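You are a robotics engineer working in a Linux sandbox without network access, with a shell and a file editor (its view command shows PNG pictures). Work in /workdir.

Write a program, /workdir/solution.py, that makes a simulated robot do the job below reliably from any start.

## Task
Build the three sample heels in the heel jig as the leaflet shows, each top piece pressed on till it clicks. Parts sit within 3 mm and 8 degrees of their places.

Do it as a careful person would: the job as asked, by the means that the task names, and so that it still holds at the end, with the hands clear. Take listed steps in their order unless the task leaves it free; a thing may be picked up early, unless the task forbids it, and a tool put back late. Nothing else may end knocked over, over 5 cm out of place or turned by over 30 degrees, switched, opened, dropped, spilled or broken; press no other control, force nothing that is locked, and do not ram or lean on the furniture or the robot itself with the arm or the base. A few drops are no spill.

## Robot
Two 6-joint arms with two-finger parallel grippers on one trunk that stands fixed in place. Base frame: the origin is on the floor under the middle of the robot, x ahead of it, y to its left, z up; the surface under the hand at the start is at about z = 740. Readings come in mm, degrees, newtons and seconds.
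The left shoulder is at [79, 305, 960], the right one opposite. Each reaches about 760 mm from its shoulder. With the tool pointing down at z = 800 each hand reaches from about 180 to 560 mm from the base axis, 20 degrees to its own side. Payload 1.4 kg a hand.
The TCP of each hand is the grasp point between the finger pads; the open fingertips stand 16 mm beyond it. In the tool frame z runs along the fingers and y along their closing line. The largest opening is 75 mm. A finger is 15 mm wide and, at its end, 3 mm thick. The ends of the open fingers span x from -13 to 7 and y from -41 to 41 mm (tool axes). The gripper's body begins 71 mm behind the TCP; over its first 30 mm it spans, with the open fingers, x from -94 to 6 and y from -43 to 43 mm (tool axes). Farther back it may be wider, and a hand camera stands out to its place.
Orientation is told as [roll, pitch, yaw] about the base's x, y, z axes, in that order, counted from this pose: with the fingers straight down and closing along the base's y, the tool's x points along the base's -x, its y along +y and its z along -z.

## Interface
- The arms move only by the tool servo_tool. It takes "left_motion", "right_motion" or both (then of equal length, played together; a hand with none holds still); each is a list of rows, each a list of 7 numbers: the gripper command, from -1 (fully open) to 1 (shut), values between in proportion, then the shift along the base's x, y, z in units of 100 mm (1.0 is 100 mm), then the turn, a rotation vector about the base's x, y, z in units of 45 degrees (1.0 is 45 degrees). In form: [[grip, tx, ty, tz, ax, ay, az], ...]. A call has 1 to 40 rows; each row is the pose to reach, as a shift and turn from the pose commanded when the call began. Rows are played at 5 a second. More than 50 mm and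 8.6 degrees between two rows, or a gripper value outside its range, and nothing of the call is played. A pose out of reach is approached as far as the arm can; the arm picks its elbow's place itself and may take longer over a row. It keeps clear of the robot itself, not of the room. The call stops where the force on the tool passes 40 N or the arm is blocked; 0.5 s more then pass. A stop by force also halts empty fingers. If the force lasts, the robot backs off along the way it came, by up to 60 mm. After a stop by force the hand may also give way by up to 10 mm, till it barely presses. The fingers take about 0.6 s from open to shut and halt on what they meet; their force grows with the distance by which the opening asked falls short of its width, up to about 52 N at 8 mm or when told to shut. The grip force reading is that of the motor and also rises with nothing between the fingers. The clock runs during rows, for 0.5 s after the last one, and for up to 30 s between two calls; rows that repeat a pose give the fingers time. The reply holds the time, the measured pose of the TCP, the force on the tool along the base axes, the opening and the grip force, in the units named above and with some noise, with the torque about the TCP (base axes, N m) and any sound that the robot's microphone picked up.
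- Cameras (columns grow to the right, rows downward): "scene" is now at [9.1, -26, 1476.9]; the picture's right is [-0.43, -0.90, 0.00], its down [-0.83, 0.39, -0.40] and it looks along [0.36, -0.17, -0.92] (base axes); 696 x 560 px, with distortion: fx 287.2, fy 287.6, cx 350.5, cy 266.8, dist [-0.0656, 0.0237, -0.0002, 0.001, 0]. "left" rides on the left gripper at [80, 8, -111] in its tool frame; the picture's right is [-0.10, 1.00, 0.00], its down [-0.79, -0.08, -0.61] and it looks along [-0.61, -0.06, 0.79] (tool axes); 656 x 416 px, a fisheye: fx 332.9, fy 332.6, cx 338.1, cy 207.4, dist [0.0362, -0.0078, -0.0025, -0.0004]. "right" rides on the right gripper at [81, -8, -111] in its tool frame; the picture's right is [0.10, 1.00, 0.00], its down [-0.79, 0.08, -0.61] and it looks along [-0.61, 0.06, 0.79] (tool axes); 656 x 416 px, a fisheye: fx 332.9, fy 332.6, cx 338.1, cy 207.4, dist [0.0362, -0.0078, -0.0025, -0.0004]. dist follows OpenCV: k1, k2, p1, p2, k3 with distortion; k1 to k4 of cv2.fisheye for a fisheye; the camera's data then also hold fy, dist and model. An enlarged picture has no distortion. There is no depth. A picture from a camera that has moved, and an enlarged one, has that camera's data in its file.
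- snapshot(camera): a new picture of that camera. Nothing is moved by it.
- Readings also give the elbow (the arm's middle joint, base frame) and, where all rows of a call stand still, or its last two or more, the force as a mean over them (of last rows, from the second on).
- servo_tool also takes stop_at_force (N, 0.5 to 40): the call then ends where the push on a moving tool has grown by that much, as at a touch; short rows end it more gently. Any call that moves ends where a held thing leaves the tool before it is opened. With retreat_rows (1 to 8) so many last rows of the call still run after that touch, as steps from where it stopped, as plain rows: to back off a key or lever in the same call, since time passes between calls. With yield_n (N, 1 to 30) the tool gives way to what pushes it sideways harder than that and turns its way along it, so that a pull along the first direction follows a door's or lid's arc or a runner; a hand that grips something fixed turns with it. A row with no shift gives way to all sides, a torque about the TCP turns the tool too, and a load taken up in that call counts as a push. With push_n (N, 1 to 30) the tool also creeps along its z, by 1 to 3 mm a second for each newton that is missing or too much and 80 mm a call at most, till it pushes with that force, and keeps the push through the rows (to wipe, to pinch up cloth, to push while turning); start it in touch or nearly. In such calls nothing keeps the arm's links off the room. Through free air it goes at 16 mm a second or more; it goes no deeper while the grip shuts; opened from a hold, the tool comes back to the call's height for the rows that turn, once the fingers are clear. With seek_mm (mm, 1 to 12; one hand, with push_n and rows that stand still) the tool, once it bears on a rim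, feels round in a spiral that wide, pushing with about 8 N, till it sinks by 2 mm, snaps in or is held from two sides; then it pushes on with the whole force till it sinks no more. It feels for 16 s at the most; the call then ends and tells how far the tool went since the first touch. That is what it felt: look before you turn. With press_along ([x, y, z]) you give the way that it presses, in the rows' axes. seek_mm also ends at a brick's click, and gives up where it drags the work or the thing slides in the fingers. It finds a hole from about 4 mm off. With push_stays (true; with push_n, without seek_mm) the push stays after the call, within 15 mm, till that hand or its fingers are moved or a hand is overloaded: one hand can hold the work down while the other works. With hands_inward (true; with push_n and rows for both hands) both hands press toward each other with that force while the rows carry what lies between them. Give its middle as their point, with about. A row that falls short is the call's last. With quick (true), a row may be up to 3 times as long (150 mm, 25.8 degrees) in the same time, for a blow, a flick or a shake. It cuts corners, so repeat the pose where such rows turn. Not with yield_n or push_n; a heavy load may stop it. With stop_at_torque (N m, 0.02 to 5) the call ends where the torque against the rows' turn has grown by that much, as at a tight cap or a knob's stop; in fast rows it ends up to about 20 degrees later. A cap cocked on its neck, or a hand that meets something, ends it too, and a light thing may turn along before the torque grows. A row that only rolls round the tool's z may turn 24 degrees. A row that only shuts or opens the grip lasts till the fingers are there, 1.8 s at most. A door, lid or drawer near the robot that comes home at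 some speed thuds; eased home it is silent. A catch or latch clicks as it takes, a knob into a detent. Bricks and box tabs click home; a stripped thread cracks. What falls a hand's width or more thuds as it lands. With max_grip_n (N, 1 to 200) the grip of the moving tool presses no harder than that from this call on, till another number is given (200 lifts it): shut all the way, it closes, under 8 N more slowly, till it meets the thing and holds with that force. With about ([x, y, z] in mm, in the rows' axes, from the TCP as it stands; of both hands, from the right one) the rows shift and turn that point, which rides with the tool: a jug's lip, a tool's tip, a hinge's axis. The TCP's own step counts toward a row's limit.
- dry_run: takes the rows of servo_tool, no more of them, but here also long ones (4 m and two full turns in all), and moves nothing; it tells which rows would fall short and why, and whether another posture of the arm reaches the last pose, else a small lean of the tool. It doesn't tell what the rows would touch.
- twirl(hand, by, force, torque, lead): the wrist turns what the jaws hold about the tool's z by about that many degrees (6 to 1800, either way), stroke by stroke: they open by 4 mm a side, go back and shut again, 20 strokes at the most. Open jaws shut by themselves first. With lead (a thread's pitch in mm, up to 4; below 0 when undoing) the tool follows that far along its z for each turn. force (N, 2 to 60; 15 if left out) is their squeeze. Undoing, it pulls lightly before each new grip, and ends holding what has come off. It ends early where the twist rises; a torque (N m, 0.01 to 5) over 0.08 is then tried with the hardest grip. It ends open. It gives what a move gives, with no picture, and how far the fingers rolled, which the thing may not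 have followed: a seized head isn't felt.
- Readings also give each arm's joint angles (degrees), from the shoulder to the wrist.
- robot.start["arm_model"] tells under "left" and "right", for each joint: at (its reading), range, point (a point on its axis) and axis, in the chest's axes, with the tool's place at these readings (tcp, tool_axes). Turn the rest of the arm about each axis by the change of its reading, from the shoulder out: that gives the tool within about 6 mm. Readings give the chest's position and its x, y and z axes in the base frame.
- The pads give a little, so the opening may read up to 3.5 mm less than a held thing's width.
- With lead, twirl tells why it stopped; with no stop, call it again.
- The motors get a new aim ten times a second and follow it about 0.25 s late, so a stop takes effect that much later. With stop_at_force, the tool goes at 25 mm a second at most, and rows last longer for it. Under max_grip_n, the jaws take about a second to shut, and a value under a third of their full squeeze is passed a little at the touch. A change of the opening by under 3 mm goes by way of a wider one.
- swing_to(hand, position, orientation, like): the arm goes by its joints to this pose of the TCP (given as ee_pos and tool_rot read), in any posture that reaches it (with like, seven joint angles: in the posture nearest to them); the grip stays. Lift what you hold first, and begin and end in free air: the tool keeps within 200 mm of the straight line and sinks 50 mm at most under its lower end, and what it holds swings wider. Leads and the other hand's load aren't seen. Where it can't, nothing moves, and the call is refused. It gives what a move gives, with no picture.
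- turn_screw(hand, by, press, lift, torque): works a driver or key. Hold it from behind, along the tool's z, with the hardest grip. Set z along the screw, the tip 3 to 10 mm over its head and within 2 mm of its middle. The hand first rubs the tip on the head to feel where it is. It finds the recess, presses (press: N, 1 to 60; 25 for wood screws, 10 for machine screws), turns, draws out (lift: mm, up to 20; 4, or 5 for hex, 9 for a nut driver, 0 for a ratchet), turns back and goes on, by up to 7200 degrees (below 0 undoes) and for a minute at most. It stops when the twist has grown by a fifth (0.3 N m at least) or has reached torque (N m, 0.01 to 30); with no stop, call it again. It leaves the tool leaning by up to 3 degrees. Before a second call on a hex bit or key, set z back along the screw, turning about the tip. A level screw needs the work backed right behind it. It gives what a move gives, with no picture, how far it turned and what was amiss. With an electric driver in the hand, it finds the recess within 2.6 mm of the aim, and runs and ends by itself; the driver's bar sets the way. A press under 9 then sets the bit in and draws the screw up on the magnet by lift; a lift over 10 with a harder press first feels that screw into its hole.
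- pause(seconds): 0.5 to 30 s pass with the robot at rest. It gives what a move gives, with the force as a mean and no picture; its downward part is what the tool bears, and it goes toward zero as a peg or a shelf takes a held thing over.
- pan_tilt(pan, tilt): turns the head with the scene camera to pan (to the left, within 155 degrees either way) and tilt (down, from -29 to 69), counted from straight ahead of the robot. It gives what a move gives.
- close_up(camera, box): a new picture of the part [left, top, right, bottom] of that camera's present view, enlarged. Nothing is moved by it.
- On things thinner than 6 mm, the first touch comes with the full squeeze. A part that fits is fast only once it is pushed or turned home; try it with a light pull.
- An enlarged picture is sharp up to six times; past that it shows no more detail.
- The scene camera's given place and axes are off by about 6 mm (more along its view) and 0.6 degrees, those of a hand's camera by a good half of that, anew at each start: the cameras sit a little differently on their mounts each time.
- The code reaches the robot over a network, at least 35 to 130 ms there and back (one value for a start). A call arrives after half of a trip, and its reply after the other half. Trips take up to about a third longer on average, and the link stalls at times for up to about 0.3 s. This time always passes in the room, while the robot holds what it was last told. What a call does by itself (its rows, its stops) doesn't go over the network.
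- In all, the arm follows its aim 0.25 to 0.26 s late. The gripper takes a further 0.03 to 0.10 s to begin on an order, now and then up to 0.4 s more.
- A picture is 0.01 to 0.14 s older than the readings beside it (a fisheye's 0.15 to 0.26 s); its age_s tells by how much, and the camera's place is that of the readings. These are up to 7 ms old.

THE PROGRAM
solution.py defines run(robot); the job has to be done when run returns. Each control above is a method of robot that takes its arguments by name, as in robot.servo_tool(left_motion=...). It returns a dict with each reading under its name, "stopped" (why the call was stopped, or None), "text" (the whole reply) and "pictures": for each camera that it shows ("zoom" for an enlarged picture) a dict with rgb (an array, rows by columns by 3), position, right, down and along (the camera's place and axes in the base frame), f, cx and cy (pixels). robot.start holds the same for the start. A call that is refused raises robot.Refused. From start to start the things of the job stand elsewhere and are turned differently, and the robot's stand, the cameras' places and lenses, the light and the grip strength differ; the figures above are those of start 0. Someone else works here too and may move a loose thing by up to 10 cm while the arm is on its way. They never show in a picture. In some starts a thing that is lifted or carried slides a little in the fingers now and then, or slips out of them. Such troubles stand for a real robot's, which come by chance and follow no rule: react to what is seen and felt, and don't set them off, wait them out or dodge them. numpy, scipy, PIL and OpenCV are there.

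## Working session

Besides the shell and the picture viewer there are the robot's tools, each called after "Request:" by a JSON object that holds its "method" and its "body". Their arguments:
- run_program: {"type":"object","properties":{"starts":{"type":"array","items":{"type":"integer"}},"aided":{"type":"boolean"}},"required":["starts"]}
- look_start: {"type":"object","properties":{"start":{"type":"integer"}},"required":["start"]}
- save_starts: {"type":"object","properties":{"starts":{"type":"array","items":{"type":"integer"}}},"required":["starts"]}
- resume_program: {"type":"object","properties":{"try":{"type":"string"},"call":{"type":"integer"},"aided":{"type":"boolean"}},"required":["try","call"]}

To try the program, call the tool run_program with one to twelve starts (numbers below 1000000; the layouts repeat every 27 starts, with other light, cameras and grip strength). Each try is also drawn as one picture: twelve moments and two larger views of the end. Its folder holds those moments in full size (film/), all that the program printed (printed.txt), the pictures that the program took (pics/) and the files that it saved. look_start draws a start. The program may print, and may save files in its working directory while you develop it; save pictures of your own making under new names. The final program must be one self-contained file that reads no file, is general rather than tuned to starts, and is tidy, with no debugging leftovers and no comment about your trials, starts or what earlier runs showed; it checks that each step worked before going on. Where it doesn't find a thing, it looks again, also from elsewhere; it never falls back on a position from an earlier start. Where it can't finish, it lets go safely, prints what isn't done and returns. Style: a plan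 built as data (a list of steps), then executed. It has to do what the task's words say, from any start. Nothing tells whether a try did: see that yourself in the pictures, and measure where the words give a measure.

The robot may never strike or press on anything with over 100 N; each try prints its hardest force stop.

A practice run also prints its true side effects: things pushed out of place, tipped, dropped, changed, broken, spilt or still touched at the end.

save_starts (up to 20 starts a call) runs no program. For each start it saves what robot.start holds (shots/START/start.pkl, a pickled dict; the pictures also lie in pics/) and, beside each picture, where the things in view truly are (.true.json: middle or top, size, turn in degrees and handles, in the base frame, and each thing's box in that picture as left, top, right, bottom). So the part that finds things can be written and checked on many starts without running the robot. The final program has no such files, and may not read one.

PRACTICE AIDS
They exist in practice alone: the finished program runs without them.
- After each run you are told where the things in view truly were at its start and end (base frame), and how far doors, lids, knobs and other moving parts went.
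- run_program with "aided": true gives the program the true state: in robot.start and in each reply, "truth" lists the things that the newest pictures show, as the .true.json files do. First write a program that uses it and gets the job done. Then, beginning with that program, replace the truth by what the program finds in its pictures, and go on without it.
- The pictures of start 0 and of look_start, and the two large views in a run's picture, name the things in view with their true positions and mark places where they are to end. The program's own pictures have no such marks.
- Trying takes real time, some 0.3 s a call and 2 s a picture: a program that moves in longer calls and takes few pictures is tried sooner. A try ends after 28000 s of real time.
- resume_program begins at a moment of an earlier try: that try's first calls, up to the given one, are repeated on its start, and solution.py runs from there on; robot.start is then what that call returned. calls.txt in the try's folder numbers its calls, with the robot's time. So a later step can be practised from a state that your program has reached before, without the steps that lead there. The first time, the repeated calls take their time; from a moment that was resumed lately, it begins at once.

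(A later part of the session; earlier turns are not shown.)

```bash
cd /workdir/dev && wc -l src/* && cat src/10_base.py src/15_dev.py src/20_models.py
```

```text
  125 src/10_base.py
   16 src/15_dev.py
  177 src/20_models.py
  247 src/30_vision.py
   33 src/35_leaflet.py
  268 src/40_arm.py
  138 src/50_bench.py
  160 src/60_routes.py
  378 src/70_job.py
 1542 total
"""Builds the three sample heels in the heel jig, as the leaflet shows.

The head camera finds the jig and the parts. The hand cameras then steer every grasp and every
insertion: a model of the edges in view is fitted to each picture, which tells where the hand truly
is. A part that cannot go into the jig in one grasp is first put down, turned, on a free spot.

Lengths are in mm and angles in degrees. A pose is a 4 x 4 matrix.
"""
from collections import namedtuple
from contextlib import suppress
from dataclasses import dataclass
from functools import cache
from itertools import product

import cv2
import numpy as np
from scipy.spatial import ConvexHull
from scipy.spatial.transform import Rotation
import os, pickle, time  #dev
np.set_printoptions(precision=2, suppress=True, linewidth=200)  #dev

TABLE = 740.0
PLATE = TABLE + 6.0
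SIDES = ('left', 'right')


class Trouble(Exception):
    """A step did not work; it may be tried again."""


# ---------------------------------------------------------------------------------------- poses

def pose(shift=(0, 0, 0), turn=(0, 0, 0)):
    """The pose with this shift and this rotation vector."""
    matrix = np.eye(4)
    matrix[:3, :3] = cv2.Rodrigues(np.radians(np.array(turn, float)))[0]
    matrix[:3, 3] = shift
    return matrix


def lying(x, y, yaw, z=0.0):
    return pose((x, y, z), (0, 0, yaw))


def raised(matrix, height):
    return pose((0, 0, height)) @ matrix


def inverse(matrix):
    return np.linalg.inv(matrix)


def moved(matrix, points):
    return np.asarray(points) @ matrix[:3, :3].T + matrix[:3, 3]


def turn_of(matrix):
    return np.degrees(Rotation.from_matrix(matrix[:3, :3]).as_rotvec())


def yaw_of(matrix):
    return np.degrees(np.arctan2(matrix[1, 0], matrix[0, 0]))


def tilt_of(matrix):
    return np.degrees(np.arccos(np.clip(matrix[2, 2], -1, 1)))


def length(vectors):
    return np.linalg.norm(vectors, axis=-1)


def unit(vectors):
    return vectors / (length(vectors)[..., None] + 1e-12)


FINGERS_DOWN = np.diag([-1.0, 1.0, -1.0, 1.0])


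def hand_pose(position, yaw, lean):
    """A hand with its closing line level and its fingers leaning forward from straight down."""
    return pose(position, (0, 0, yaw)) @ pose(turn=(0, -lean, 0)) @ FINGERS_DOWN


# ----------------------------------------------------------------------------------- kinematics

ARM_FOOT = {'left': np.array([60.0, 300.0, 960.0]), 'right': np.array([60.0, -300.0, 960.0])}
SHOULDER, UPPER_ARM, FOREARM, WRIST = 20.0, 264.0, 252.2, 74.0
FLANGE_TO_TCP = np.array([44.0, 0.0, 166.3])
JOINTS_LOW = np.array([-125.0, -80.0, 16.0, -74.0, -88.0, -118.0])
JOINTS_HIGH = np.array([125.0, 115.0, 160.0, 101.8, 88.0, 118.0])


def joints_for(side, hands):
    """The six joint angles for each hand pose; out of reach, the elbow's angle is zero."""
    axes = hands[..., :3, :3]
    wrist = hands[..., :3, 3] - axes @ FLANGE_TO_TCP - ARM_FOOT[side]
    azimuth = np.arctan2(wrist[..., 1], wrist[..., 0])
    outward = np.stack([np.cos(azimuth), np.sin(azimuth), 0 * azimuth], -1)
    across = np.cross([0, 0, 1.0], outward)
    sideways = (axes[..., 2] * across).sum(-1)
    link = unit(axes[..., 2] - sideways[..., None] * across)
    knuckle = wrist - WRIST * link
    out, up = (knuckle * outward).sum(-1) - SHOULDER, knuckle[..., 2]
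    span = np.hypot(out, up)
    first = np.arccos(np.clip((UPPER_ARM**2 + span**2 - FOREARM**2) / (2 * UPPER_ARM * span), -1, 1))
    second = np.arccos(np.clip((FOREARM**2 + span**2 - UPPER_ARM**2) / (2 * FOREARM * span), -1, 1))
    rise = np.arctan2(up, out)
    dip = np.arctan2(link[..., 2], (link * outward).sum(-1))
    hinge = np.cross(link, across)
    spin = np.arctan2((axes[..., 1] * hinge).sum(-1), -(axes[..., 0] * hinge).sum(-1))
    return np.degrees(np.stack([azimuth, np.pi / 2 - rise - first, first + second, rise - second - dip,
                                np.arcsin(np.clip(sideways, -1, 1)), spin], -1))


def hand_at(side, joints):
    chain = pose(ARM_FOOT[side], (0, 0, joints[0])) @ pose((SHOULDER, 0, 0), (0, joints[1], 0))
    chain = chain @ pose((0, 0, UPPER_ARM), (0, joints[2], 0)) @ pose((0, 0, FOREARM), (0, joints[3], 0))
    chain = chain @ pose((0, 0, WRIST), (-joints[4], 0, 0)) @ pose(turn=(0, 0, joints[5]))
    return chain @ pose(FLANGE_TO_TCP)


def joint_room(joints):
    """How far the joint nearest to its limit is from it."""
    return np.minimum(joints - JOINTS_LOW, JOINTS_HIGH - joints).min(-1)
#dev{
DEV = {'n': 0, 'tag': '', 'draw': True, 'log': [], 'dir': '.'}
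def dev_draw(picture, sketch, found):
    if not DEV['draw']: return
    if not hasattr(picture, 'dev'):
        DEV['n'] += 1; picture.dev = np.ascontiguousarray(picture.image[:, :, ::-1].clip(0, 255).astype(np.uint8)); picture.dev_n = DEV['n']; picture.dev_k = 0
    im = picture.dev
    if sketch is not None:
        for u, h in zip(sketch.pixels + sketch.rates @ (found.values - sketch.values), sketch.hits):
            cv2.circle(im, tuple((u * 16).round().astype(int).tolist()), 18, (0, 255, 0) if h else (0, 0, 255), -1, cv2.LINE_AA, 4)
    cv2.putText(im, '%s q%.2f n%d' % (DEV['tag'], found.quality, found.count), (5, 40 + 20 * picture.dev_k), 0, .55, (0, 255, 255), 1); picture.dev_k += 1
    cv2.imwrite('%s/fit%03d.jpg' % (DEV['dir'], picture.dev_n), im)
def note(*a):
    line = ' '.join('%.2f' % x if isinstance(x, float) else str(x) for x in a)
    with open(DEV['dir'] + '/notes.txt', 'a') as f: f.write('[%d] %s\n' % (DEV['n'], line))
#dev}
# --------------------------------------------------------------------------------------- shapes

Edges = namedtuple('Edges', 'points tangents weights printed')


def edges_of(points, tangents, weights=1.0, printed=False):
    """Points on edges. A printed edge is dark on its left, seen from above."""
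    count = len(points)
    return Edges(np.array(points, float), unit(np.broadcast_to(tangents, (count, 3)).astype(float)),
                 np.broadcast_to(weights, count), np.full(count, printed))


def joined(pieces):
    return Edges(*(np.concatenate(column) for column in zip(*pieces)))


def stroke(start, end, spacing=2.0, weights=1.0, printed=False):
    start, end = np.array(start, float), np.array(end, float)
    count = max(2, int(length(end - start) / spacing))
    shares = (np.arange(count)[:, None] + 0.5) / count
    return edges_of(start + shares * (end - start), end - start, weights, printed)


def arc(centre, radius, angles, weights=1.0):
    cos, sin = np.cos(np.radians(angles)), np.sin(np.radians(angles))
    return edges_of(centre + radius * np.c_[cos, sin, 0 * cos], np.c_[-sin, cos, 0 * cos], weights)


def solid(points):
    """The faces of the convex body round these points, as rows of outward normal and offset."""
    return np.unique(ConvexHull(points).equations.round(4), axis=0)


def column(outline, bottom, top):
    return np.vstack([outline + (0, 0, bottom), outline + (0, 0, top)])


def behind(faces, eye, points, margin):
    """Which points the convex body, grown by the margin, hides from the eye."""
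    start = faces[:, :3] @ eye + faces[:, 3] - margin
    end = points @ faces[:, :3].T + faces[:, 3] - margin
    crossing = start / (start - end + 1e-12)
    enters = np.where(start > 0, crossing, 0).max(1)
    leaves = np.where(end > 0, crossing, 1).min(1)
    return ~((start > 0) & (end > 0)).any(1) & (enters < leaves)


PIN_PLACES, PIN_RADIUS, PIN_CHAMFER, HOLE_RADIUS = (-9.0, 9.0), 3.0, 1.25, 3.5


class Form:
    """A heel part. Its origin is at the bottom, midway between the pins; x points to the round end."""

    def __init__(self, name, colour, size, height, pins=0.0, holes=False):
        self.name, self.colour, self.height, self.pins, self.holes = name, colour, height, pins, holes
        self.top = max(height, pins)
        self.radius = 28.0 - 1.805 * size
        self.back = 24.0 - 0.72 * size
        self.hub = 8.0 - 0.615 * size
        self.bevel = 1.1 if pins else 0.12
        narrow, start = self.radius - 1.5, 3.0 - self.back
        flank = narrow + 1.5 * 3.0 / (self.back + self.hub)
        self.rim = joined([arc((self.hub, 0, 0), self.radius, np.linspace(-90, 90, 37)),
                           stroke((self.hub, self.radius, 0), (start, flank, 0)),
                           stroke((-self.back, narrow - 3, 0), (-self.back, 3 - narrow, 0)),
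                           stroke((start, -flank, 0), (self.hub, -self.radius, 0))])
        corners = [(-self.back + inset, side * (narrow - 1.5 + inset), 0) for side in (-1, 1) for inset in (0, 1.5)]
        self.outline = np.vstack([self.rim.points[:37:3], corners])
        self.corners = column(self.outline, 0, height)
        self.faces = solid(self.outline[:, :2])
        self.solids = [(solid(self.corners), -0.3 - 0.6 * self.bevel)]
        for x in PIN_PLACES if pins else ():
            ring = arc((x, 0, 0), PIN_RADIUS, np.arange(0, 360, 30)).points
            self.solids.append((solid(column(ring, height, pins - PIN_CHAMFER)), -0.3))

    def distance(self, points):
        """How far the points, seen from above, lie outside the outline."""
        return (points[..., :2] @ self.faces[:, :2].T + self.faces[:, 2]).max(-1)

    def edges(self, eye):
        points, tangents = self.rim.points, self.rim.tangents
        outward = np.cross(tangents, (0, 0, 1))
        ahead = ((eye - points) * outward).sum(1)
        sight = unit(np.c_[ahead, np.full(len(ahead), eye[2] - self.height)])
        facing = sight[:, 0] > 0.15
        normal = np.where(ahead[:, None] > 0, np.sqrt(0.5), sight[:, ::-1] * (1, -1))
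        rounding = self.bevel * (normal - 1)
        upper = points + outward * rounding[:, :1] + np.outer(self.height + rounding[:, 1], (0, 0, 1))
        upper_weights = np.where(ahead < 0, 1.0, facing * (0.2 if self.pins else 0.6))
        pieces = [edges_of(upper, tangents, upper_weights), edges_of(points, tangents, 1.0 * facing)]
        for x in PIN_PLACES:
            if self.holes:
                pieces.append(arc((x, 0, self.height), HOLE_RADIUS, np.arange(0, 360, 24)))
            elif self.pins:
                towards = np.degrees(np.arctan2(eye[1], eye[0] - x))
                for foot in arc((x, 0, 0), PIN_RADIUS, towards + np.array([-90, 90])).points:
                    pieces.append(stroke(foot + (0, 0, self.height + 1), foot + (0, 0, self.pins - 2)))
                pieces.append(arc((x, 0, self.height), PIN_RADIUS, towards + np.linspace(-60, 60, 5)))
                pieces.append(arc((x, 0, self.pins), PIN_RADIUS - PIN_CHAMFER, towards + np.array([150, 180, 210])))
        return joined(pieces)


POCKETS = {'LOW': (2.2, 85.0), 'MEDIUM': (2.2, 0.0), 'HIGH': (2.2, -85.0)}
POCKET_FLOOR, RIM, LAYER = 1.6, 4.8, 8.0
# The straight edges of the letters of LOW, MEDIUM and HIGH on the jig: from x, y to x, y.
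LETTERING = np.array([
    (-35.3, 104.47, -46.0, 104.47), (-44.0, 102.3, -35.5, 102.3), (-46.62, 103.9, -46.62, 96.4),
    (-44.79, 96.5, -44.79, 101.7), (-35.4, 81.32, -46.0, 78.58), (-43.5, 77.26, -35.5, 79.02),
    (-35.4, 74.89, -43.5, 76.68), (-45.9, 75.52, -38.2, 73.73), (-38.2, 73.2, -45.9, 71.38),
    (-42.9, 70.23, -35.5, 71.91), (-35.6, 67.88, -43.4, 69.57), (-46.0, 68.29, -35.4, 65.52),
    (-37.5, 22.6, -43.8, 22.6), (-43.7, 21.35, -39.4, 21.35), (-39.4, 16.01, -43.7, 16.01),
    (-43.8, 14.74, -37.4, 14.74), (-37.4, 13.05, -43.8, 13.05), (-36.78, 7.7, -36.78, 12.4),
    (-44.47, 12.5, -44.47, 7.4), (-39.96, 8.2, -39.96, 10.9), (-37.96, 11.0, -37.96, 7.8),
    (-41.14, 10.8, -41.14, 7.9), (-43.3, 7.5, -43.3, 10.7), (-37.4, 5.21, -43.8, 5.21),
    (-42.8, 3.76, -38.8, 3.76), (-44.47, 4.6, -44.47, 2.2), (-36.78, 1.6, -36.78, 4.5),
    (-37.6, -2.98, -43.7, -2.98), (-43.6, -4.43, -37.7, -4.43), (-37.5, -6.26, -41.3, -6.26),
    (-42.0, -7.7, -37.6, -7.7), (-37.6, -11.52, -41.4, -11.52), (-41.7, -12.98, -37.5, -12.98),
    (-37.5, -14.53, -43.8, -14.53), (-43.7, -15.77, -39.1, -15.77), (-39.3, -21.11, -43.7, -21.11),
    (-43.8, -22.37, -37.4, -22.37), (-35.4, -64.73, -46.0, -64.73), (-46.0, -67.06, -42.1, -67.06),
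    (-38.7, -67.06, -35.5, -67.06), (-41.48, -67.8, -41.48, -71.5), (-39.61, -71.8, -39.61, -68.0),
    (-35.5, -72.48, -39.0, -72.48), (-42.4, -72.48, -46.0, -72.48), (-46.1, -74.76, -35.5, -74.76),
    (-35.5, -77.27, -46.1, -77.27), (-45.9, -79.62, -35.3, -79.62), (-40.44, -92.6, -40.44, -88.8),
    (-44.2, -93.24, -41.1, -93.24), (-35.4, -95.68, -46.0, -95.68), (-46.0, -98.04, -42.4, -98.04),
    (-39.0, -98.04, -35.4, -98.04), (-39.61, -102.6, -39.61, -98.8), (-41.48, -98.9, -41.48, -102.8),
    (-35.4, -103.43, -38.8, -103.43), (-42.1, -103.43, -45.9, -103.43), (-46.1, -105.75, -35.4, -105.75)])


class JigForm:
    """The jig. Its origin is the middle of the plate's top; x points the way the round ends do."""
    half = np.array([52.4, 144.7])
    height, pins = 5.0, 0.0
    outline = np.array([(1, 1, 0), (1, -1, 0), (-1, -1, 0), (-1, 1, 0)]) * (*half, 0)
    corners = column(outline, TABLE - PLATE, 0)
    solids = [(solid(list(product((x - 28, x + 39), (y - 32, y + 32), (0, RIM)))), 0.0) for x, y in POCKETS.values()]

    def distance(self, points):
        return (np.abs(points[..., :2]) - self.half).max(-1)

    def edges(self, eye):
        x, y = self.half
        pieces = [stroke((a, b, 0), (c, d, 0), 1.5, 0.7, True) for a, b, c, d in LETTERING]
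        pieces.append(stroke((x, 3 - y, 0), (x, y - 3, 0), 3.0))
        pieces += [stroke((x - 3, side * y, 0), (3 - x, side * y, 0), 3.0)
                   for side in (-1, 1) if side * eye[1] < y - 10]
        return joined(pieces)


class Fingers:
    """The fingers at one opening, in the tool frame."""
    # Each slice: its z, its least and greatest x, and the finger's thickness there.
    slices = [(16, -6.7, 4.0, 3.0), (2.1, -20.0, 4.3, 5.3), (-14, -34.5, 4.7, 8.0), (-60, -76.0, 6.0, 30.0)]

    def __init__(self, gap):
        self.gap = gap
        self.rings = np.array([[[(x, side * (gap / 2 + y), z) for x in (low, high) for y in (0, thick)]
                                for z, low, high, thick in self.slices] for side in (-1, 1)])
        self.solids = []

    def screen(self):
        """The same fingers as something that hides what lies behind them."""
        self.solids = [(solid(finger[first:last].reshape(-1, 3)), 1.5)
                       for finger in self.rings for first, last in ((0, 3), (2, 4))]
        return self

    def edges(self, eye):
        pieces = []
        for side in (-1, 1):
            line = np.array([(4, 0, 16), (-6.7, 0, 16), (-20, 0.14, 2.1), (-43.5, 1.7, -24),
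                             (4, 2.97, 16), (4.68, 8.0, -14)])
            line = (line + (0, self.gap / 2, 0)) * (1, side, 1)
            for a, b in ((0, 1), (1, 2), (2, 3), (4, 5)):
                trim = 0.12 * (line[b] - line[a])
                pieces.append(stroke(line[a] + trim, line[b] - trim, 1.5))
        return joined(pieces)


JIG = JigForm()
```

```bash
cd /workdir/dev && cat src/35_leaflet.py src/40_arm.py
```

```text
# -------------------------------------------------------------------------------------- leaflet

LOW_SEAT = Form('low heel seat', 'black', 0, 14.05, pins=36.0)
MEDIUM_SEAT = Form('medium heel seat', 'grey', 0, 14.05, pins=44.0)
HIGH_SEAT = Form('high heel seat', 'orange', 0, 14.05, pins=52.0)
LARGE = Form('large lift', 'tan', 1, 7.7, holes=True)
MIDDLING = Form('middling lift', 'brown', 2, 7.7, holes=True)
SMALL = Form('small lift', 'cream', 3, 7.7, holes=True)
TINY = Form('tiny lift', 'red', 4, 7.7, holes=True)
BLACK_TOP = Form('black top piece', 'black', 3, 8.85)
GREY_TOP = Form('grey top piece', 'grey', 4, 8.85)
ORANGE_TOP = Form('orange top piece', 'orange', 5, 8.85)

Step = namedtuple('Step', 'action form pocket')
BUILDING = [
    Step('seat', LOW_SEAT, 'LOW'), Step('seat', MEDIUM_SEAT, 'MEDIUM'), Step('seat', HIGH_SEAT, 'HIGH'),
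    Step('thread', LARGE, 'LOW'), Step('thread', LARGE, 'MEDIUM'), Step('thread', LARGE, 'HIGH'),
    Step('thread', MIDDLING, 'LOW'), Step('thread', MIDDLING, 'MEDIUM'), Step('thread', MIDDLING, 'HIGH'),
    Step('thread', SMALL, 'MEDIUM'), Step('thread', SMALL, 'HIGH'),
    Step('thread', TINY, 'HIGH'),
    Step('cap', BLACK_TOP, 'LOW'), Step('cap', GREY_TOP, 'MEDIUM'), Step('cap', ORANGE_TOP, 'HIGH'),
]
# First of all, parts that the heels would shut in are fetched out from behind the jig.
PLAN = [Step('fetch', None, None)] + BUILDING


def layer(number):
    """The pose of the first, second or a later part on a seat, in the seat's frame."""
    return pose((0, 0, LOW_SEAT.height + LAYER * (number - 1)))


def pocket_of(form):
    return next(step.pocket for step in BUILDING if step.form is form)
# ----------------------------------------------------------------------------------------- arms

WIDEST, GENTLE_GRIP, FULL_GRIP = 75.0, 14, 200
POSTURE = ('ee_pos', 'tool_rot', 'joint angles')
SLACK = np.array([0.25, 0.9, 0.4, 0.35, 0.3, 0.43])
FINE_JOINTS = np.eye(6)[:, [1, 3, 4]]
SWING = np.array([0, 0, 0, 0, 1.5, 0])
# The joints' stiffness, in N mm of work for a degree of motion, for each degree of lead.
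STIFFNESS = np.array([80, 80, 80, 10, 10, 10]) * 1000 * np.radians(1)**2
STILL = np.array([0.03, 0.03, 0.04, 0.08, 0.08, 0.2])
# How far a hand may be from where it is believed to be: x, y, z and three turns.
UNSEEN_DOUBT = np.array([14.0, 14.0, 8.0, 4.0, 4.0, 4.0])
FAR_DOUBT = np.array([14.0, 14.0, 6.0, 2.0, 2.0, 2.0])
TRAVEL_DOUBT = np.array([5.0, 5.0, 3.0, 1.0, 1.0, 1.0])
NUDGE_DOUBT = np.array([2.0, 2.0, 2.0, 0.7, 0.7, 0.7])


def line(start, goal, stride, turn_stride=5.0):
    """Poses on the straight way from the start (left out) to the goal."""
    shift, turn = goal[:3, 3] - start[:3, 3], turn_of(goal @ inverse(start))
    count = int(max(1, np.ceil(length(shift) / stride), np.ceil(length(turn) / turn_stride)))
    poses = [pose(turn=turn * n / count) @ start for n in range(1, count + 1)]
    for n, between in enumerate(poses, 1):
        between[:3, 3] = start[:3, 3] + shift * n / count
    return poses


def hand_balls(side, gap):
    """Balls (x, y, z, radius in the tool frame) that stand for the hand and the wrist."""
    rings = Fingers(gap).rings
    levels = [rings[:, n] + share * (rings[:, n + 1] - rings[:, n])
              for n in range(3) for share in (0, 0.33, 0.67)]
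    fingers = np.concatenate(levels).reshape(-1, 3)
    body = [(x, y, z, 12) for x in (-82, -44, -6) for y in (-33, 0, 33) for z in (-80, -105)]
    camera = (80, 8 if side == 'left' else -8, -111, 21)
    return np.vstack([np.c_[fingers, np.zeros(len(fingers))], body, camera,
                      (35, 0, -115, 20), (-44, 0, -135, 33), (-44, 0, -175, 38)])


class Arm:
    """One arm: it knows its true pose as the camera last told it, and leads its sticky joints."""

    def __init__(self, robot, side):
        self.robot, self.side = robot, side
        self.read(robot.pause(seconds=0.5))
        self.aim = self.goal = self.reading
        self.lens = Picture(robot.snapshot(camera=side)['pictures'][side])
        self.stated_mount = self.mount = inverse(self.reading) @ self.lens.pose
        self.correction, self.doubt, self.memory = np.zeros(6), UNSEEN_DOUBT, []
        self.opening, self.load, self.grasp = WIDEST, None, None
        self.parked = self.measured = self.clicked = False
        self.measure_mount()

    def read(self, reply):
        self.reading = pose(reply[f'{self.side}_ee_pos'])
        self.reading[:3, :3] = Rotation.from_euler('xyz', reply[f'{self.side}_tool_rot'], degrees=True).as_matrix()
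        self.reading = self.reading @ FINGERS_DOWN
        self.gap = reply[f'{self.side}_finger_gap']
        self.force = np.array(reply[f'{self.side}_ft_force'])
        self.reply = reply

    def twist(self, position, correction):
        outward = position - ARM_FOOT[self.side]
        return moved(lying(0, 0, np.degrees(np.arctan2(outward[1], outward[0]))), correction[3:])

    def true_pose(self, change=0.0):
        correction = self.correction + change
        true = pose(turn=self.twist(self.reading[:3, 3], correction)) @ self.reading
        true[:3, 3] = self.reading[:3, 3] + correction[:3]
        return true

    def as_read(self, true):
        position = true[:3, 3] - self.correction[:3]
        reading = pose(turn=-self.twist(position, self.correction)) @ true
        reading[:3, 3] = position
        return reading

    def correct(self, change):
        self.correction, self.doubt = self.correction + change, NUDGE_DOUBT
        self.memory.append((self.true_pose(), self.correction))

    def recall(self, goal):
        """Takes up the correction that was found at poses like this one."""
        if self.memory:
            unlike = np.array([length((goal - hand)[:3, 3]) / 150 + length(turn_of(goal @ inverse(hand))) / 60
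                               for hand, _ in self.memory])
            self.correction = np.average([found for _, found in self.memory], 0, (unlike + 0.2)**-4)
            self.doubt = np.minimum(TRAVEL_DOUBT * (1 + unlike.min()), FAR_DOUBT)

    def forget(self):
        self.memory, self.doubt = [], np.maximum(self.doubt, FAR_DOUBT)
        self.correction = self.correction * (0, 0, 1, 1, 1, 1)

    def camera(self, change=0.0):
        """Takes the base frame into the hand camera's."""
        return inverse(self.true_pose(change) @ self.mount)

    def load_pose(self):
        return self.true_pose() @ self.load.pose

    def holds(self):
        return self.opening == 0 and self.gap > 15

    def look(self, points=None, margin=15):
        """A picture of the whole view, or an enlarged one of these points of the base frame."""
        if points is None:
            picture = Picture(self.robot.snapshot(camera=self.side)['pictures'][self.side])
        else:
            box = self.lens.box(moved(self.camera(), points), margin)
            picture = Picture(self.robot.close_up(camera=self.side, box=box)['pictures']['zoom'])
        self.reading = picture.pose @ inverse(self.stated_mount)
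        picture.pose = inverse(self.camera())
        return picture

    def screens(self):
        """What hides things from the hand camera: the fingers and their load."""
        seen = inverse(self.mount)
        hiding = [(Fingers(self.gap).screen(), seen)]
        return hiding + ([(self.load.form, seen @ self.load.pose)] if self.load else [])

    def measure_mount(self):
        """Finds from the fingers' edges where the camera truly sits on the hand."""
        fingers = Fingers(self.gap)
        picture = self.look(moved(self.true_pose(), fingers.rings[:, :3].reshape(-1, 3)), 25)
        for depth in (0, 4, -4, 8, -8, 12, -12):
            guess = inverse(self.mount) @ pose(depth * self.mount[:3, 2])
            found = fit(picture, lambda x: [(fingers, guess @ pose(x[:3], x[3:]))], (3, 3, 3, 0.35, 0.35, 0.35))
            note('mount', self.side, depth, found.values, found.quality)  #dev
            if found.quality > 0.87:
                self.mount, self.measured = inverse(guess @ pose(found.values[:3], found.values[3:])), True
                return

    def play(self, aims, **options):
        """Sends the commanded pose through these poses."""
        poses = [self.aim]
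        for aim in aims:
            poses += line(poses[-1], aim, 48, 8.3)
        grip = 1 - 2 * self.opening / WIDEST
        for first in range(1, len(poses), 40):
            chunk = poses[first:first + 40]
            rows = [[grip, *((aim - self.aim)[:3, 3] / 100), *(turn_of(aim @ inverse(self.aim)) / 45)] for aim in chunk]
            self.read(self.robot.servo_tool(**{f'{self.side}_motion': np.array(rows).tolist()}, **options))
            self.aim, self.parked = chunk[-1], False
            self.clicked |= any(sound in self.reply.get('heard', '') for sound in ('snap', 'click'))
            extra = [l for l in self.reply['text'].splitlines() if not l.startswith(('left_', 'right_', 't:', 'chest', 'head pan')) and 'allow a turn' not in l and 'stops so far' not in l]  #dev
            if extra or self.reply['stopped']: note('  TEXT', extra, repr(self.reply.get('heard')))  #dev
            if self.reply['stopped']:
                self.aim = self.reading
                raise Trouble(f'the {self.side} arm was stopped ({self.reply["stopped"].split(";")[0]})')
            if 'out of reach' in self.reply['text']:
                self.settle()
                raise Trouble(f'the {self.side} arm fell short of a pose')

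    def settle(self):
        """Makes the commanded pose the measured one again."""
        self.aim, now = self.reading, {name: self.reply[f'{self.side}_{name}'] for name in POSTURE}
        with suppress(self.robot.Refused):
            self.read(self.robot.swing_to(hand=self.side, position=now['ee_pos'], orientation=now['tool_rot'],
                                          like=now['joint angles']))

    def drive(self, path, touching=False):
        """Takes the joints through these angles; each is led by what its friction takes."""
        first = joints = joints_for(self.side, self.reading)
        heading, aims = np.zeros(6), []
        for wanted in path:
            going = np.abs(wanted - joints) > STILL
            heading = np.where(going, np.sign(wanted - joints), heading)
            joints = np.where(going, wanted, joints)
            aims.append(hand_at(self.side, np.clip(joints + heading * SLACK, JOINTS_LOW, JOINTS_HIGH)))
        self.play(aims + aims[-1:])
        surprise = np.abs(heading) * (joints - joints_for(self.side, self.reading))
        note('  move', (self.reading - hand_at(self.side, path[-1]))[:3, 3], turn_of(self.reading @ inverse(hand_at(self.side, path[-1]))), 'F', self.force, 'sur', surprise, 'dq', joints - first)  #dev
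        if not touching:
            trust = np.where(np.abs(joints - first) > 1.5, 0.5, 0.15)
            self.aim = hand_at(self.side, joints_for(self.side, self.aim) - trust * np.clip(surprise, -1.5, 1.5))

    def follow(self, path):
        path = np.array([joints_for(self.side, self.as_read(true)) for true in path])
        if joint_room(path).min() < 0: note('  LIMIT', joint_room(path).min(), path[joint_room(path).argmin()], joint_room(path).argmin(), len(path))  #dev
        if joint_room(path[-1]) < -1 or joint_room(path).min() < -8:
            raise Trouble(f'the {self.side} arm does not reach so far')
        self.drive(path)

    def move(self, *goals):
        self.goal = goals[-1]
        self.follow([hand for start, goal in zip((self.true_pose(), *goals), goals) for hand in line(start, goal, 12)])

    def travel(self, goal, floor):
        """Goes to a far pose, keeping the hand above floor(points); if stopped, once more by way of home."""
        self.goal = goal
        self.recall(goal)
        try:
            self.follow(self.way(goal, floor))
        except Trouble:
            if self.reply['stopped']:
                raise
            for stop in (hand_pose(ARM_FOOT[self.side] + (300, 0, -30), 0, 0), goal):
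                self.follow(self.way(stop, floor))

    def way(self, goal, floor):
        """Straight up, then across by the joints, then straight down."""
        balls = hand_balls(self.side, WIDEST)
        if self.load:
            balls = np.vstack([balls, np.pad(moved(self.load.pose, self.load.form.outline), ((0, 0), (0, 1)))])

        def shortfall(hand):
            points = moved(hand, balls[:, :3])
            return max(0.0, (floor(points, balls[:, 3]) + balls[:, 3] - points[:, 2]).max())

        start = self.true_pose()
        ends = np.array([joints_for(self.side, raised(hand, shortfall(hand))) for hand in (start, goal)])
        count = int(max(np.abs(ends[1] - ends[0]).max() / 5, length((goal - start)[:3, 3]) / 30)) + 2
        path = [hand_at(self.side, joints) for joints in np.linspace(*ends, count)]
        for hand in path:
            hand[0, 3] = min(hand[0, 3], max(start[0, 3], goal[0, 3], 520))
        steps = np.arange(count)
        lifts = (np.array([shortfall(hand) for hand in path]) - 12 * np.abs(steps[:, None] - steps)).max(1)
        path = [raised(hand, lift) for hand, lift in zip(path, lifts)]
        return line(start, path[0], 15) + path + line(path[-1], goal, 15)

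    def rates(self, joints, point):
        """How far this point of the hand moves for a degree of each joint."""
        places = [moved(hand_at(self.side, joints + step), point) for step in 0.01 * np.eye(6)]
        return 100 * (np.array(places) - moved(hand_at(self.side, joints), point)).T

    def lower(self, point, target, run_up=0.0, touching=False):
        """Brings a point of the hand straight down to the target, turning three joints only.

        The joints stick and slip in short moves, so with a run-up each of the three starts afresh
        from the same side, and the others stand still.
        """
        joints, start = joints_for(self.side, self.reading), moved(self.true_pose(), point)
        offset = moved(self.reading, point) - start
        top = max(start[2], target[2] + run_up)
        stops = [(*start[:2], top)] + [(*target[:2], top)] * 3 if run_up else []
        heights = np.linspace(top, target[2], 2 + int((top - target[2]) / 3.5))[1:]
        path = []
        for stop in stops + [(*target[:2], height) for height in heights]:
            for _ in range(3):
                miss = stop + offset - moved(hand_at(self.side, joints), point)
                joints = joints + FINE_JOINTS @ np.linalg.solve(self.rates(joints, point) @ FINE_JOINTS, miss)
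            path.append(joints - SWING * (run_up > 0 and len(path) in (1, 2)))
        self.drive(path, touching)

    def leading(self, joints, point, force):
        """The pose to command so that this point of the hand bears straight down with this force."""
        lead = -force * self.rates(joints, point)[2] / STIFFNESS
        return hand_at(self.side, np.clip(joints + lead + np.clip(3 * lead, -SLACK, SLACK), JOINTS_LOW, JOINTS_HIGH))

    def press(self, point, force):
        aim = self.leading(joints_for(self.side, self.reading), point, force)
        ends = joints_for(self.side, np.array([self.aim, aim]))
        before = self.reading  #dev
        self.play([hand_at(self.side, joints) for joints in np.linspace(*ends, 4)[[1, 2, 3, 3]]])
        note('  press', force, moved(self.reading, point) - moved(before, point), turn_of(self.reading @ inverse(before)), 'F', self.force)  #dev

    def wipe(self, point, force, shift):
        """Draws a point of the hand along by this shift, while it bears down with this force."""
        path = line(self.reading, pose(shift) @ self.reading, 4)
        self.press(point, force)
        self.play([self.leading(joints_for(self.side, hand), point, force) for hand in path + path[-1:]])
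        note('  wipe', force, (self.reading - path[-1])[:3, 3], 'F', self.force)  #dev
        self.press(point, 0)

    def grip(self, opening, force=FULL_GRIP):
        self.opening = min(opening, WIDEST)
        self.play([self.aim] * 3, max_grip_n=force)
        note('  grip', opening, force, self.gap, self.reply[self.side + '_grip_force'])  #dev
```

```bash
cd /workdir/dev && cat src/50_bench.py src/60_routes.py
```

```text
# ---------------------------------------------------------------------------------------- bench

AREA_LOW, AREA_HIGH = np.array([120, -730]), np.array([900, 730])
TILES = [((x0, y0), (x1, y1)) for x0, x1 in ((140, 490), (410, 830))
         for y0, y1 in ((-710, -180), (-265, 265), (180, 710))]
# The robot's own mounting plate (its front, half width and top) and the radius of its shoulders.
STAND_FRONT, STAND_HALF, STAND_TOP, SHOULDER_RADIUS = 164.0, 440.0, 848.0, 64.0


@dataclass(eq=False)
class Part:
    """A part and its pose: in the base frame when loose, in the tool's when held, else in the jig's."""
    form: Form
    pose: np.ndarray
    doubt: float = 1.0


def rectangle(low, high, z):
    return np.array([(x, y, z) for x in (low[0], high[0]) for y in (low[1], high[1])], float)


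class Bench:
    """What is known of the table: the jig, its stacks, the loose parts and the room between them."""

    def __init__(self):
        self.jig, self.loose = None, []
        self.stacks = {pocket: [] for pocket in POCKETS}
        self.bare = self.far_from_fixtures = None

    def built(self, but=None):
        return [Part(part.form, self.jig @ part.pose)
                for pocket, stack in self.stacks.items() if pocket != but for part in stack]

    def around(self, *gone):
        """All that stands on the table but these parts."""
        return [Part(JIG, self.jig), *self.built(), *(part for part in self.loose if part not in gone)]

    def finished(self):
        """The parts as they will stand in the end."""
        future = Bench()
        future.jig = self.jig
        for _, form, pocket in BUILDING:
            future.stacks[pocket].append(Part(form, future.place_for(pocket)))
        return future.built()

    def missing(self):
        """The forms whose whereabouts are not known."""
        forms = [step.form for step in BUILDING]
        for part in self.built() + self.loose:
            forms.remove(part.form)
        return forms

    def place_for(self, pocket):
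        """Where the next part of this pocket goes, in the jig's frame."""
        stack = self.stacks[pocket]
        return stack[0].pose @ layer(len(stack)) if stack else lying(*POCKETS[pocket], 0, POCKET_FLOOR)

    def shadows(self):
        """Convex bodies round the jig and what stands in it."""
        bodies = [moved(self.jig, JIG.corners * (1.04, 1.02, 1))]
        return bodies + [moved(part.pose, column(1.1 * part.form.outline, 0, part.form.top)) for part in self.built()]

    def find_jig(self, overview, zoom):
        view = TopView(overview, AREA_LOW, AREA_HIGH)
        covered = (view.seen & ~view.table).astype(np.float32)
        score = cv2.blur(covered, (250, 90)) - 1.5 * cv2.blur(covered, (340, 160))
        score[~view.seen] = -9
        spot = AREA_LOW + np.unravel_index(cv2.blur(score + 0.5 * cv2.blur(covered, (250, 90)), (9, 9)).argmax(), score.shape)
        _, rough = view.match(covered - view.table, JIG.corners + (0, 0, PLATE), spot, range(-30, 31, 2), 25)
        quality, jig = refined(zoom(rectangle(spot - (100, 190), spot + (100, 190), PLATE)), JIG, raised(rough, PLATE))
        note('jig', jig[:2, 3], yaw_of(jig), quality)  #dev
        if quality < 0.55:
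            raise Trouble('the jig was not found')
        self.jig = jig
        self.map_table(view)

    def map_table(self, view):
        """Notes how far each point is inside the table's edge, and how far from the leaflet and the bin."""
        _, labels, stats, _ = cv2.connectedComponentsWithStats(view.table.astype(np.uint8), connectivity=4)
        cells = cv2.findNonZero((labels == 1 + stats[1:, cv2.CC_STAT_AREA].argmax()).astype(np.uint8))
        top = cv2.fillConvexPoly(np.zeros(labels.shape, np.uint8), cv2.convexHull(cells), 1)
        others = top & ~view.table & ~view.shadow(self.shadows()[0], AREA_LOW, labels.shape)
        others[:int(self.jig[0, 3] - AREA_LOW[0])] = 0
        fixtures = cv2.morphologyEx(others, cv2.MORPH_OPEN, np.ones((45, 95), np.uint8))
        self.far_from_fixtures = cv2.distanceTransform(1 - fixtures, cv2.DIST_L2, 5)
        self.bare = cv2.distanceTransform(top & ~fixtures, cv2.DIST_L2, 5)

    def find_parts(self, pictures, doubt):
        """Adds to the loose parts the missing ones, each where it shows best."""
        seen = []
        for picture, (low, high) in pictures:
            view = TopView(picture, np.subtract(low, 30), np.add(high, 30), self.shadows())
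            for form in dict.fromkeys(self.missing()):
                for score, place in view.sightings(form):
                    if self.lookup(self.bare, place[:3, 3]) > 10:
                        quality, place = refined(picture, form, place)
                        seen.append((score * quality, Part(form, place, doubt)))
        for score, part in sorted(seen, key=lambda entry: -entry[0]):
            apart = all(length((part.pose - other.pose)[:2, 3]) > 28 + 2 * doubt for other in self.loose)
            if score > 0.38 and apart and part.form in self.missing():
                self.loose.append(part)
                note('part', part.form.name, part.pose[:2, 3], yaw_of(part.pose), score)  #dev

    @staticmethod
    def lookup(table, points):
        cells = np.clip(points[..., :2] - AREA_LOW, 0, np.subtract(table.shape, 1)).astype(int)
        return table[cells[..., 0], cells[..., 1]]

    @staticmethod
    def from_stand(points):
        return np.maximum(points[..., 0] - STAND_FRONT, np.abs(points[..., 1]) - STAND_HALF)

    def clearance(self, points, radii, things):
        """The least room between these balls and the things, the jig, the fixtures and the robot."""
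        heights = points[..., 2]
        shoulders = np.hypot(points[..., 0] - ARM_FOOT['left'][0], np.abs(points[..., 1]) - ARM_FOOT['left'][1])
        robot = np.minimum(np.maximum(self.from_stand(points), heights - STAND_TOP), shoulders - SHOULDER_RADIUS)
        room = [radii + np.minimum(0.1 * (robot - radii), 1) + np.maximum(0.7 * (robot - radii - 15), 0) + 0.5,
                np.where(radii > 0, heights - TABLE, 99),
                self.lookup(self.far_from_fixtures, points) + 0.4 * np.maximum(heights - TABLE - 60, 0) - 8]
        for thing in things:
            local = moved(inverse(thing.pose), points)
            room.append(np.maximum(thing.form.distance(local), local[..., 2] - thing.form.height))
            if thing.form.pins:
                beside = length(np.maximum(np.abs(local[..., :2]) - (PIN_PLACES[1], 0), 0)) - PIN_RADIUS
                room.append(np.maximum(beside, local[..., 2] - thing.form.pins))
        return (np.min(room, 0) - radii).min(-1)

    def floor(self, points, radii):
        """The height that a travelling hand keeps above, at each of these points."""
        over_stand = self.from_stand(points) - radii < 20
        if self.jig is None:
            return np.where(over_stand, STAND_TOP + 35, TABLE + 110)
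        tallest_loose = TABLE + max([part.form.top for part in self.loose], default=10)
        tallest_built = max([part.pose[2, 3] + part.form.top for part in self.built()], default=PLATE + JIG.height)
        over_jig = JIG.distance(moved(inverse(self.jig), points)) - radii < 30
        level = np.where(over_jig, max(tallest_built, tallest_loose), tallest_loose) + 24
        return np.where(over_stand, STAND_TOP + 35, level)
# --------------------------------------------------------------------------------------- routes

Grasp = namedtuple('Grasp', 'pose width opening cost')
Route = namedtuple('Route', 'cost side grasp spot hooked', defaults=(None, False))
LEANS = (-25, -12, 0, 10, 18, 25, 30, 35, 40, 45, 48)
# The hand's yaw against the part's, and the risk of that grasp. Between 24 and 90 the part is squeezed out.
TURNS = {side * turn: risk for side in (1, -1)
         for turn, risk in ((0, 0), (12, 8), (24, 20), (90, 1), (102, 9), (114, 22), (156, 28), (168, 10))} | {180: 0}
SPOTS = np.array([(x, y, TABLE) for x in range(280, 600, 30) for y in range(-555, 560, 30)])
SPOT_YAWS = np.arange(-180, 180, 15)
PAD, TIP = np.array([-1.0, 0.0, 13.0]), np.array([-1.0, 0.0, 16.0])
# Two hand poses are much the same if their entries differ by less than this.
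ALIKE = np.array([[0.1, 0.1, 0.1, 50], [0.1, 0.1, 0.1, 50], [0.1, 0.1, 0.1, 130], [1, 1, 1, 1]])
REGRASP_COST, DETOUR_COST, FAILURE_COST, AWKWARD, RISKY, BLOCKED = 25.0, 90.0, 45.0, 24.0, 110.0, 1e4


@cache
def grasp_for(form, turn, lean):
    """The hand's pose in the part's frame. A seat is held high enough to clear its pocket's rim."""
    frame = lying(form.hub - 4, 0, turn)
    rim = moved(inverse(frame), np.vstack([form.rim.points, form.outline]))
    between = rim[np.abs(rim[:, 0]) < 8, 1]
    hand = hand_pose((0, 0, 0), 0, lean)
    lowest = moved(hand, Fingers(0).rings[0, 0])[:, 2].min()
    hand[:3, 3] = -moved(hand, PAD)[0], (between.max() + between.min()) / 2, (7.3 if form.pins else 1.3) - lowest
    width = np.ptp(between)
    cost = TURNS[turn] * max(1, lean / 20) + 0.15 * abs(lean - 10) + 0.6 * max(lean - 33, -lean, 0) + max(width - 60, 0)
    return Grasp(frame @ hand, width, min(width + 16, WIDEST), cost)


def hook_for(form, turn, lean, spin):
    """The pose of a shut hand, lying on its side, with its tip behind the part, or on a seat before its pins."""
    frame, hand = lying(0, 0, turn), hand_pose((0, 0, 0), 0, lean) @ lying(0, 0, spin)
    ahead = moved(inverse(frame), form.outline)[:, 0]
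    tip = (ahead.min() + 8, 0, form.height + 2) if form.pins else (ahead.max() + 9, 0, 5)
    hand[:3, 3] = tip - moved(hand, TIP)
    return Grasp(frame @ hand, 0.0, 2.0, 0.3 * lean)


def cheapest(routes):
    return min(filter(None, routes), key=lambda route: route.cost, default=None)


class Router:
    """Chooses the arm and the grasp for a part, and a spot to put it down on if it needs a new grasp."""

    def __init__(self, bench):
        self.bench, self.failures = bench, {side: [] for side in SIDES}

    def strain(self, side, hands):
        """What it costs the arm to reach each of these poses, and to hover over it."""
        room = np.minimum(*(joint_room(joints_for(side, raised(hands, lift))) for lift in (0, 45)))
        failures = sum((np.abs(hands - failed) < ALIKE).all((-1, -2)) for failed in self.failures[side])
        return np.where(room > 4, 0.025 * np.maximum(32 - room, 0)**2 + 4 * np.maximum(11 - room, 0), BLOCKED) \
            + FAILURE_COST * failures

    def crowding(self, side, hands, opening, things):
        """What it costs to stand with the open hand so near to other things."""
        balls = hand_balls(side, opening)
        points = np.swapaxes(hands[..., :3, :3] @ balls[:, :3].T, -1, -2) + hands[..., None, :3, 3]
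        room = self.bench.clearance(points, balls[:, 3], things)
        return np.where(room > 1, 0.3 * np.maximum(12 - room, 0)**2, BLOCKED)

    def holds(self, form, place, turns, things):
        """The arms and grasps that can hold the form at this place, as routes."""
        routes = []
        for side, turn, lean in product(SIDES, turns, LEANS):
            grasp = grasp_for(form, turn, lean)
            cost = grasp.cost + self.strain(side, place @ grasp.pose)
            if cost < BLOCKED:
                cost += self.crowding(side, place @ grasp.pose, grasp.opening, things)
                routes += [Route(cost, side, grasp)] if cost < BLOCKED else []
        return sorted(routes, key=lambda route: route.cost)

    def finishes(self, form, pocket, *gone):
        """The arms and grasps that can set the form into its pocket, once these loose parts are gone."""
        things = [part for part in self.bench.loose if part not in gone] + self.bench.built(but=pocket)
        return self.holds(form, self.bench.jig @ self.bench.place_for(pocket), (0,), things)

    def free_places(self, things):
        room = self.bench.clearance(SPOTS[:, None], np.zeros(1), things)
        room = np.minimum(room, self.bench.lookup(self.bench.bare, SPOTS))
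        spots = SPOTS[room >= min(85, np.sort(room)[-30])]
        return np.array([lying(x, y, yaw, z) for x, y, z in spots for yaw in SPOT_YAWS])

    def detour(self, starts, finishes, things):
        """The cheapest of these starts, with a spot from which one of the finishes can take the part."""
        if not starts:
            return None
        places = self.free_places(things)
        midway = DETOUR_COST + 0.1 * length(places[:, :2, 3] - (360, 0))
        legs = [np.array([route.cost + self.strain(route.side, places @ route.grasp.pose) for route in routes])
                .reshape(-1, len(places)) for routes in (starts, finishes)]

        def totals():
            return legs[0].min(0) + np.vstack([legs[1], midway]).min(0)

        chosen = np.argsort(totals())[:400]
        for costs, route in zip([*legs[0], *legs[1]], starts + finishes):
            open_to = chosen[costs[chosen] < BLOCKED]
            costs[open_to] += self.crowding(route.side, places[open_to] @ route.grasp.pose, route.grasp.opening, things)
        best = chosen[totals()[chosen].argmin()]
        route = starts[legs[0][:, best].argmin()]._replace(cost=totals()[best] + REGRASP_COST, spot=places[best])
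        return route if route.cost < BLOCKED else None

    def hooks(self, part, things):
        """The ways to draw a far part nearer with a fingertip, as routes."""
        routes = []
        for side, skew, lean, spin, way in product(SIDES, range(-36, 37, 12), (35, 45, 50, 55, 60), (90, -90), (55, 30)):
            outward = part.pose[:2, 3] - ARM_FOOT[side][:2]
            yaw = np.degrees(np.arctan2(outward[1], outward[0])) + skew
            grasp = hook_for(part.form, yaw - yaw_of(part.pose), lean, spin)
            places = np.array([pose(-share * way * lying(0, 0, yaw)[:3, 0]) @ part.pose for share in (0, 0.5, 1)])
            cost = grasp.cost + 0.2 * abs(skew) + 15 * (way < 50) + self.strain(side, places @ grasp.pose).max()
            swept = np.vstack([moved(place, part.form.outline) for place in places[1:]])
            if length(outward) > 590 and cost < BLOCKED and self.bench.clearance(swept, np.zeros(1), things) > 5:
                cost += self.crowding(side, raised(places @ grasp.pose, -2), grasp.opening, things).max()
                routes += [Route(cost, side, grasp, places[-1], True)] if cost < BLOCKED else []
        return routes

    def route(self, part, pocket, direct=True, without=None):
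        """The next move for this part on its way to the pocket, or None."""
        things = self.bench.around(part, without)
        starts = self.holds(part.form, part.pose, TURNS, things)
        finishes = self.finishes(part.form, pocket, part, without)
        if direct and not finishes:
            return None
        if not starts or starts[0].cost > AWKWARD:
            hook = cheapest(self.hooks(part, things))
            if hook and (not starts or hook.cost < starts[0].cost + 15):
                return hook._replace(cost=hook.cost + 2 * REGRASP_COST)
        best = cheapest(start._replace(cost=start.cost + finish.cost - start.grasp.cost)
                        for start, finish in product(starts, finishes)
                        if direct and start.side == finish.side and start.grasp is finish.grasp)
        if best and best.cost < REGRASP_COST + 10:
            return best
        return cheapest([best, self.detour(starts[:12], finishes, things + ([] if direct else self.bench.finished()))])

    def next_move(self, parts, pocket, direct=True):
        """The best move for one of these parts, else for a part that is in its way: the part and its route."""
        moves = [(part, self.route(part, pocket, direct)) for part in parts]
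        moves = [move for move in moves if move[1]]
        if min((route.cost for _, route in moves), default=BLOCKED) > RISKY:
            ends = np.array([self.bench.jig @ self.bench.place_for(pocket)] + [part.pose for part in parts])[:, :2, 3]
            near = [other for other in self.bench.loose if length(ends - other.pose[:2, 3]).min() < 180]
            for part, other in product(parts, near):
                freed = other is not part and self.route(part, pocket, direct, without=other)
                aside = freed and freed.cost < RISKY and self.route(other, pocket_of(other.form), direct=False)
                if aside:
                    moves.append((other, aside._replace(cost=aside.cost + freed.cost)))
        return min(moves, key=lambda move: move[1].cost, default=(None, None))

    def shut_in(self):
        """The loose parts that will be much harder to take once the heels stand in the jig."""
        def least_cost(part, things):
            return min([route.cost for route in self.holds(part.form, part.pose, TURNS, things)], default=BLOCKED)

        jig = [Part(JIG, self.bench.jig)]
        return [part for part in self.bench.loose
                if least_cost(part, jig + self.bench.finished()) > least_cost(part, jig) + 22]
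```

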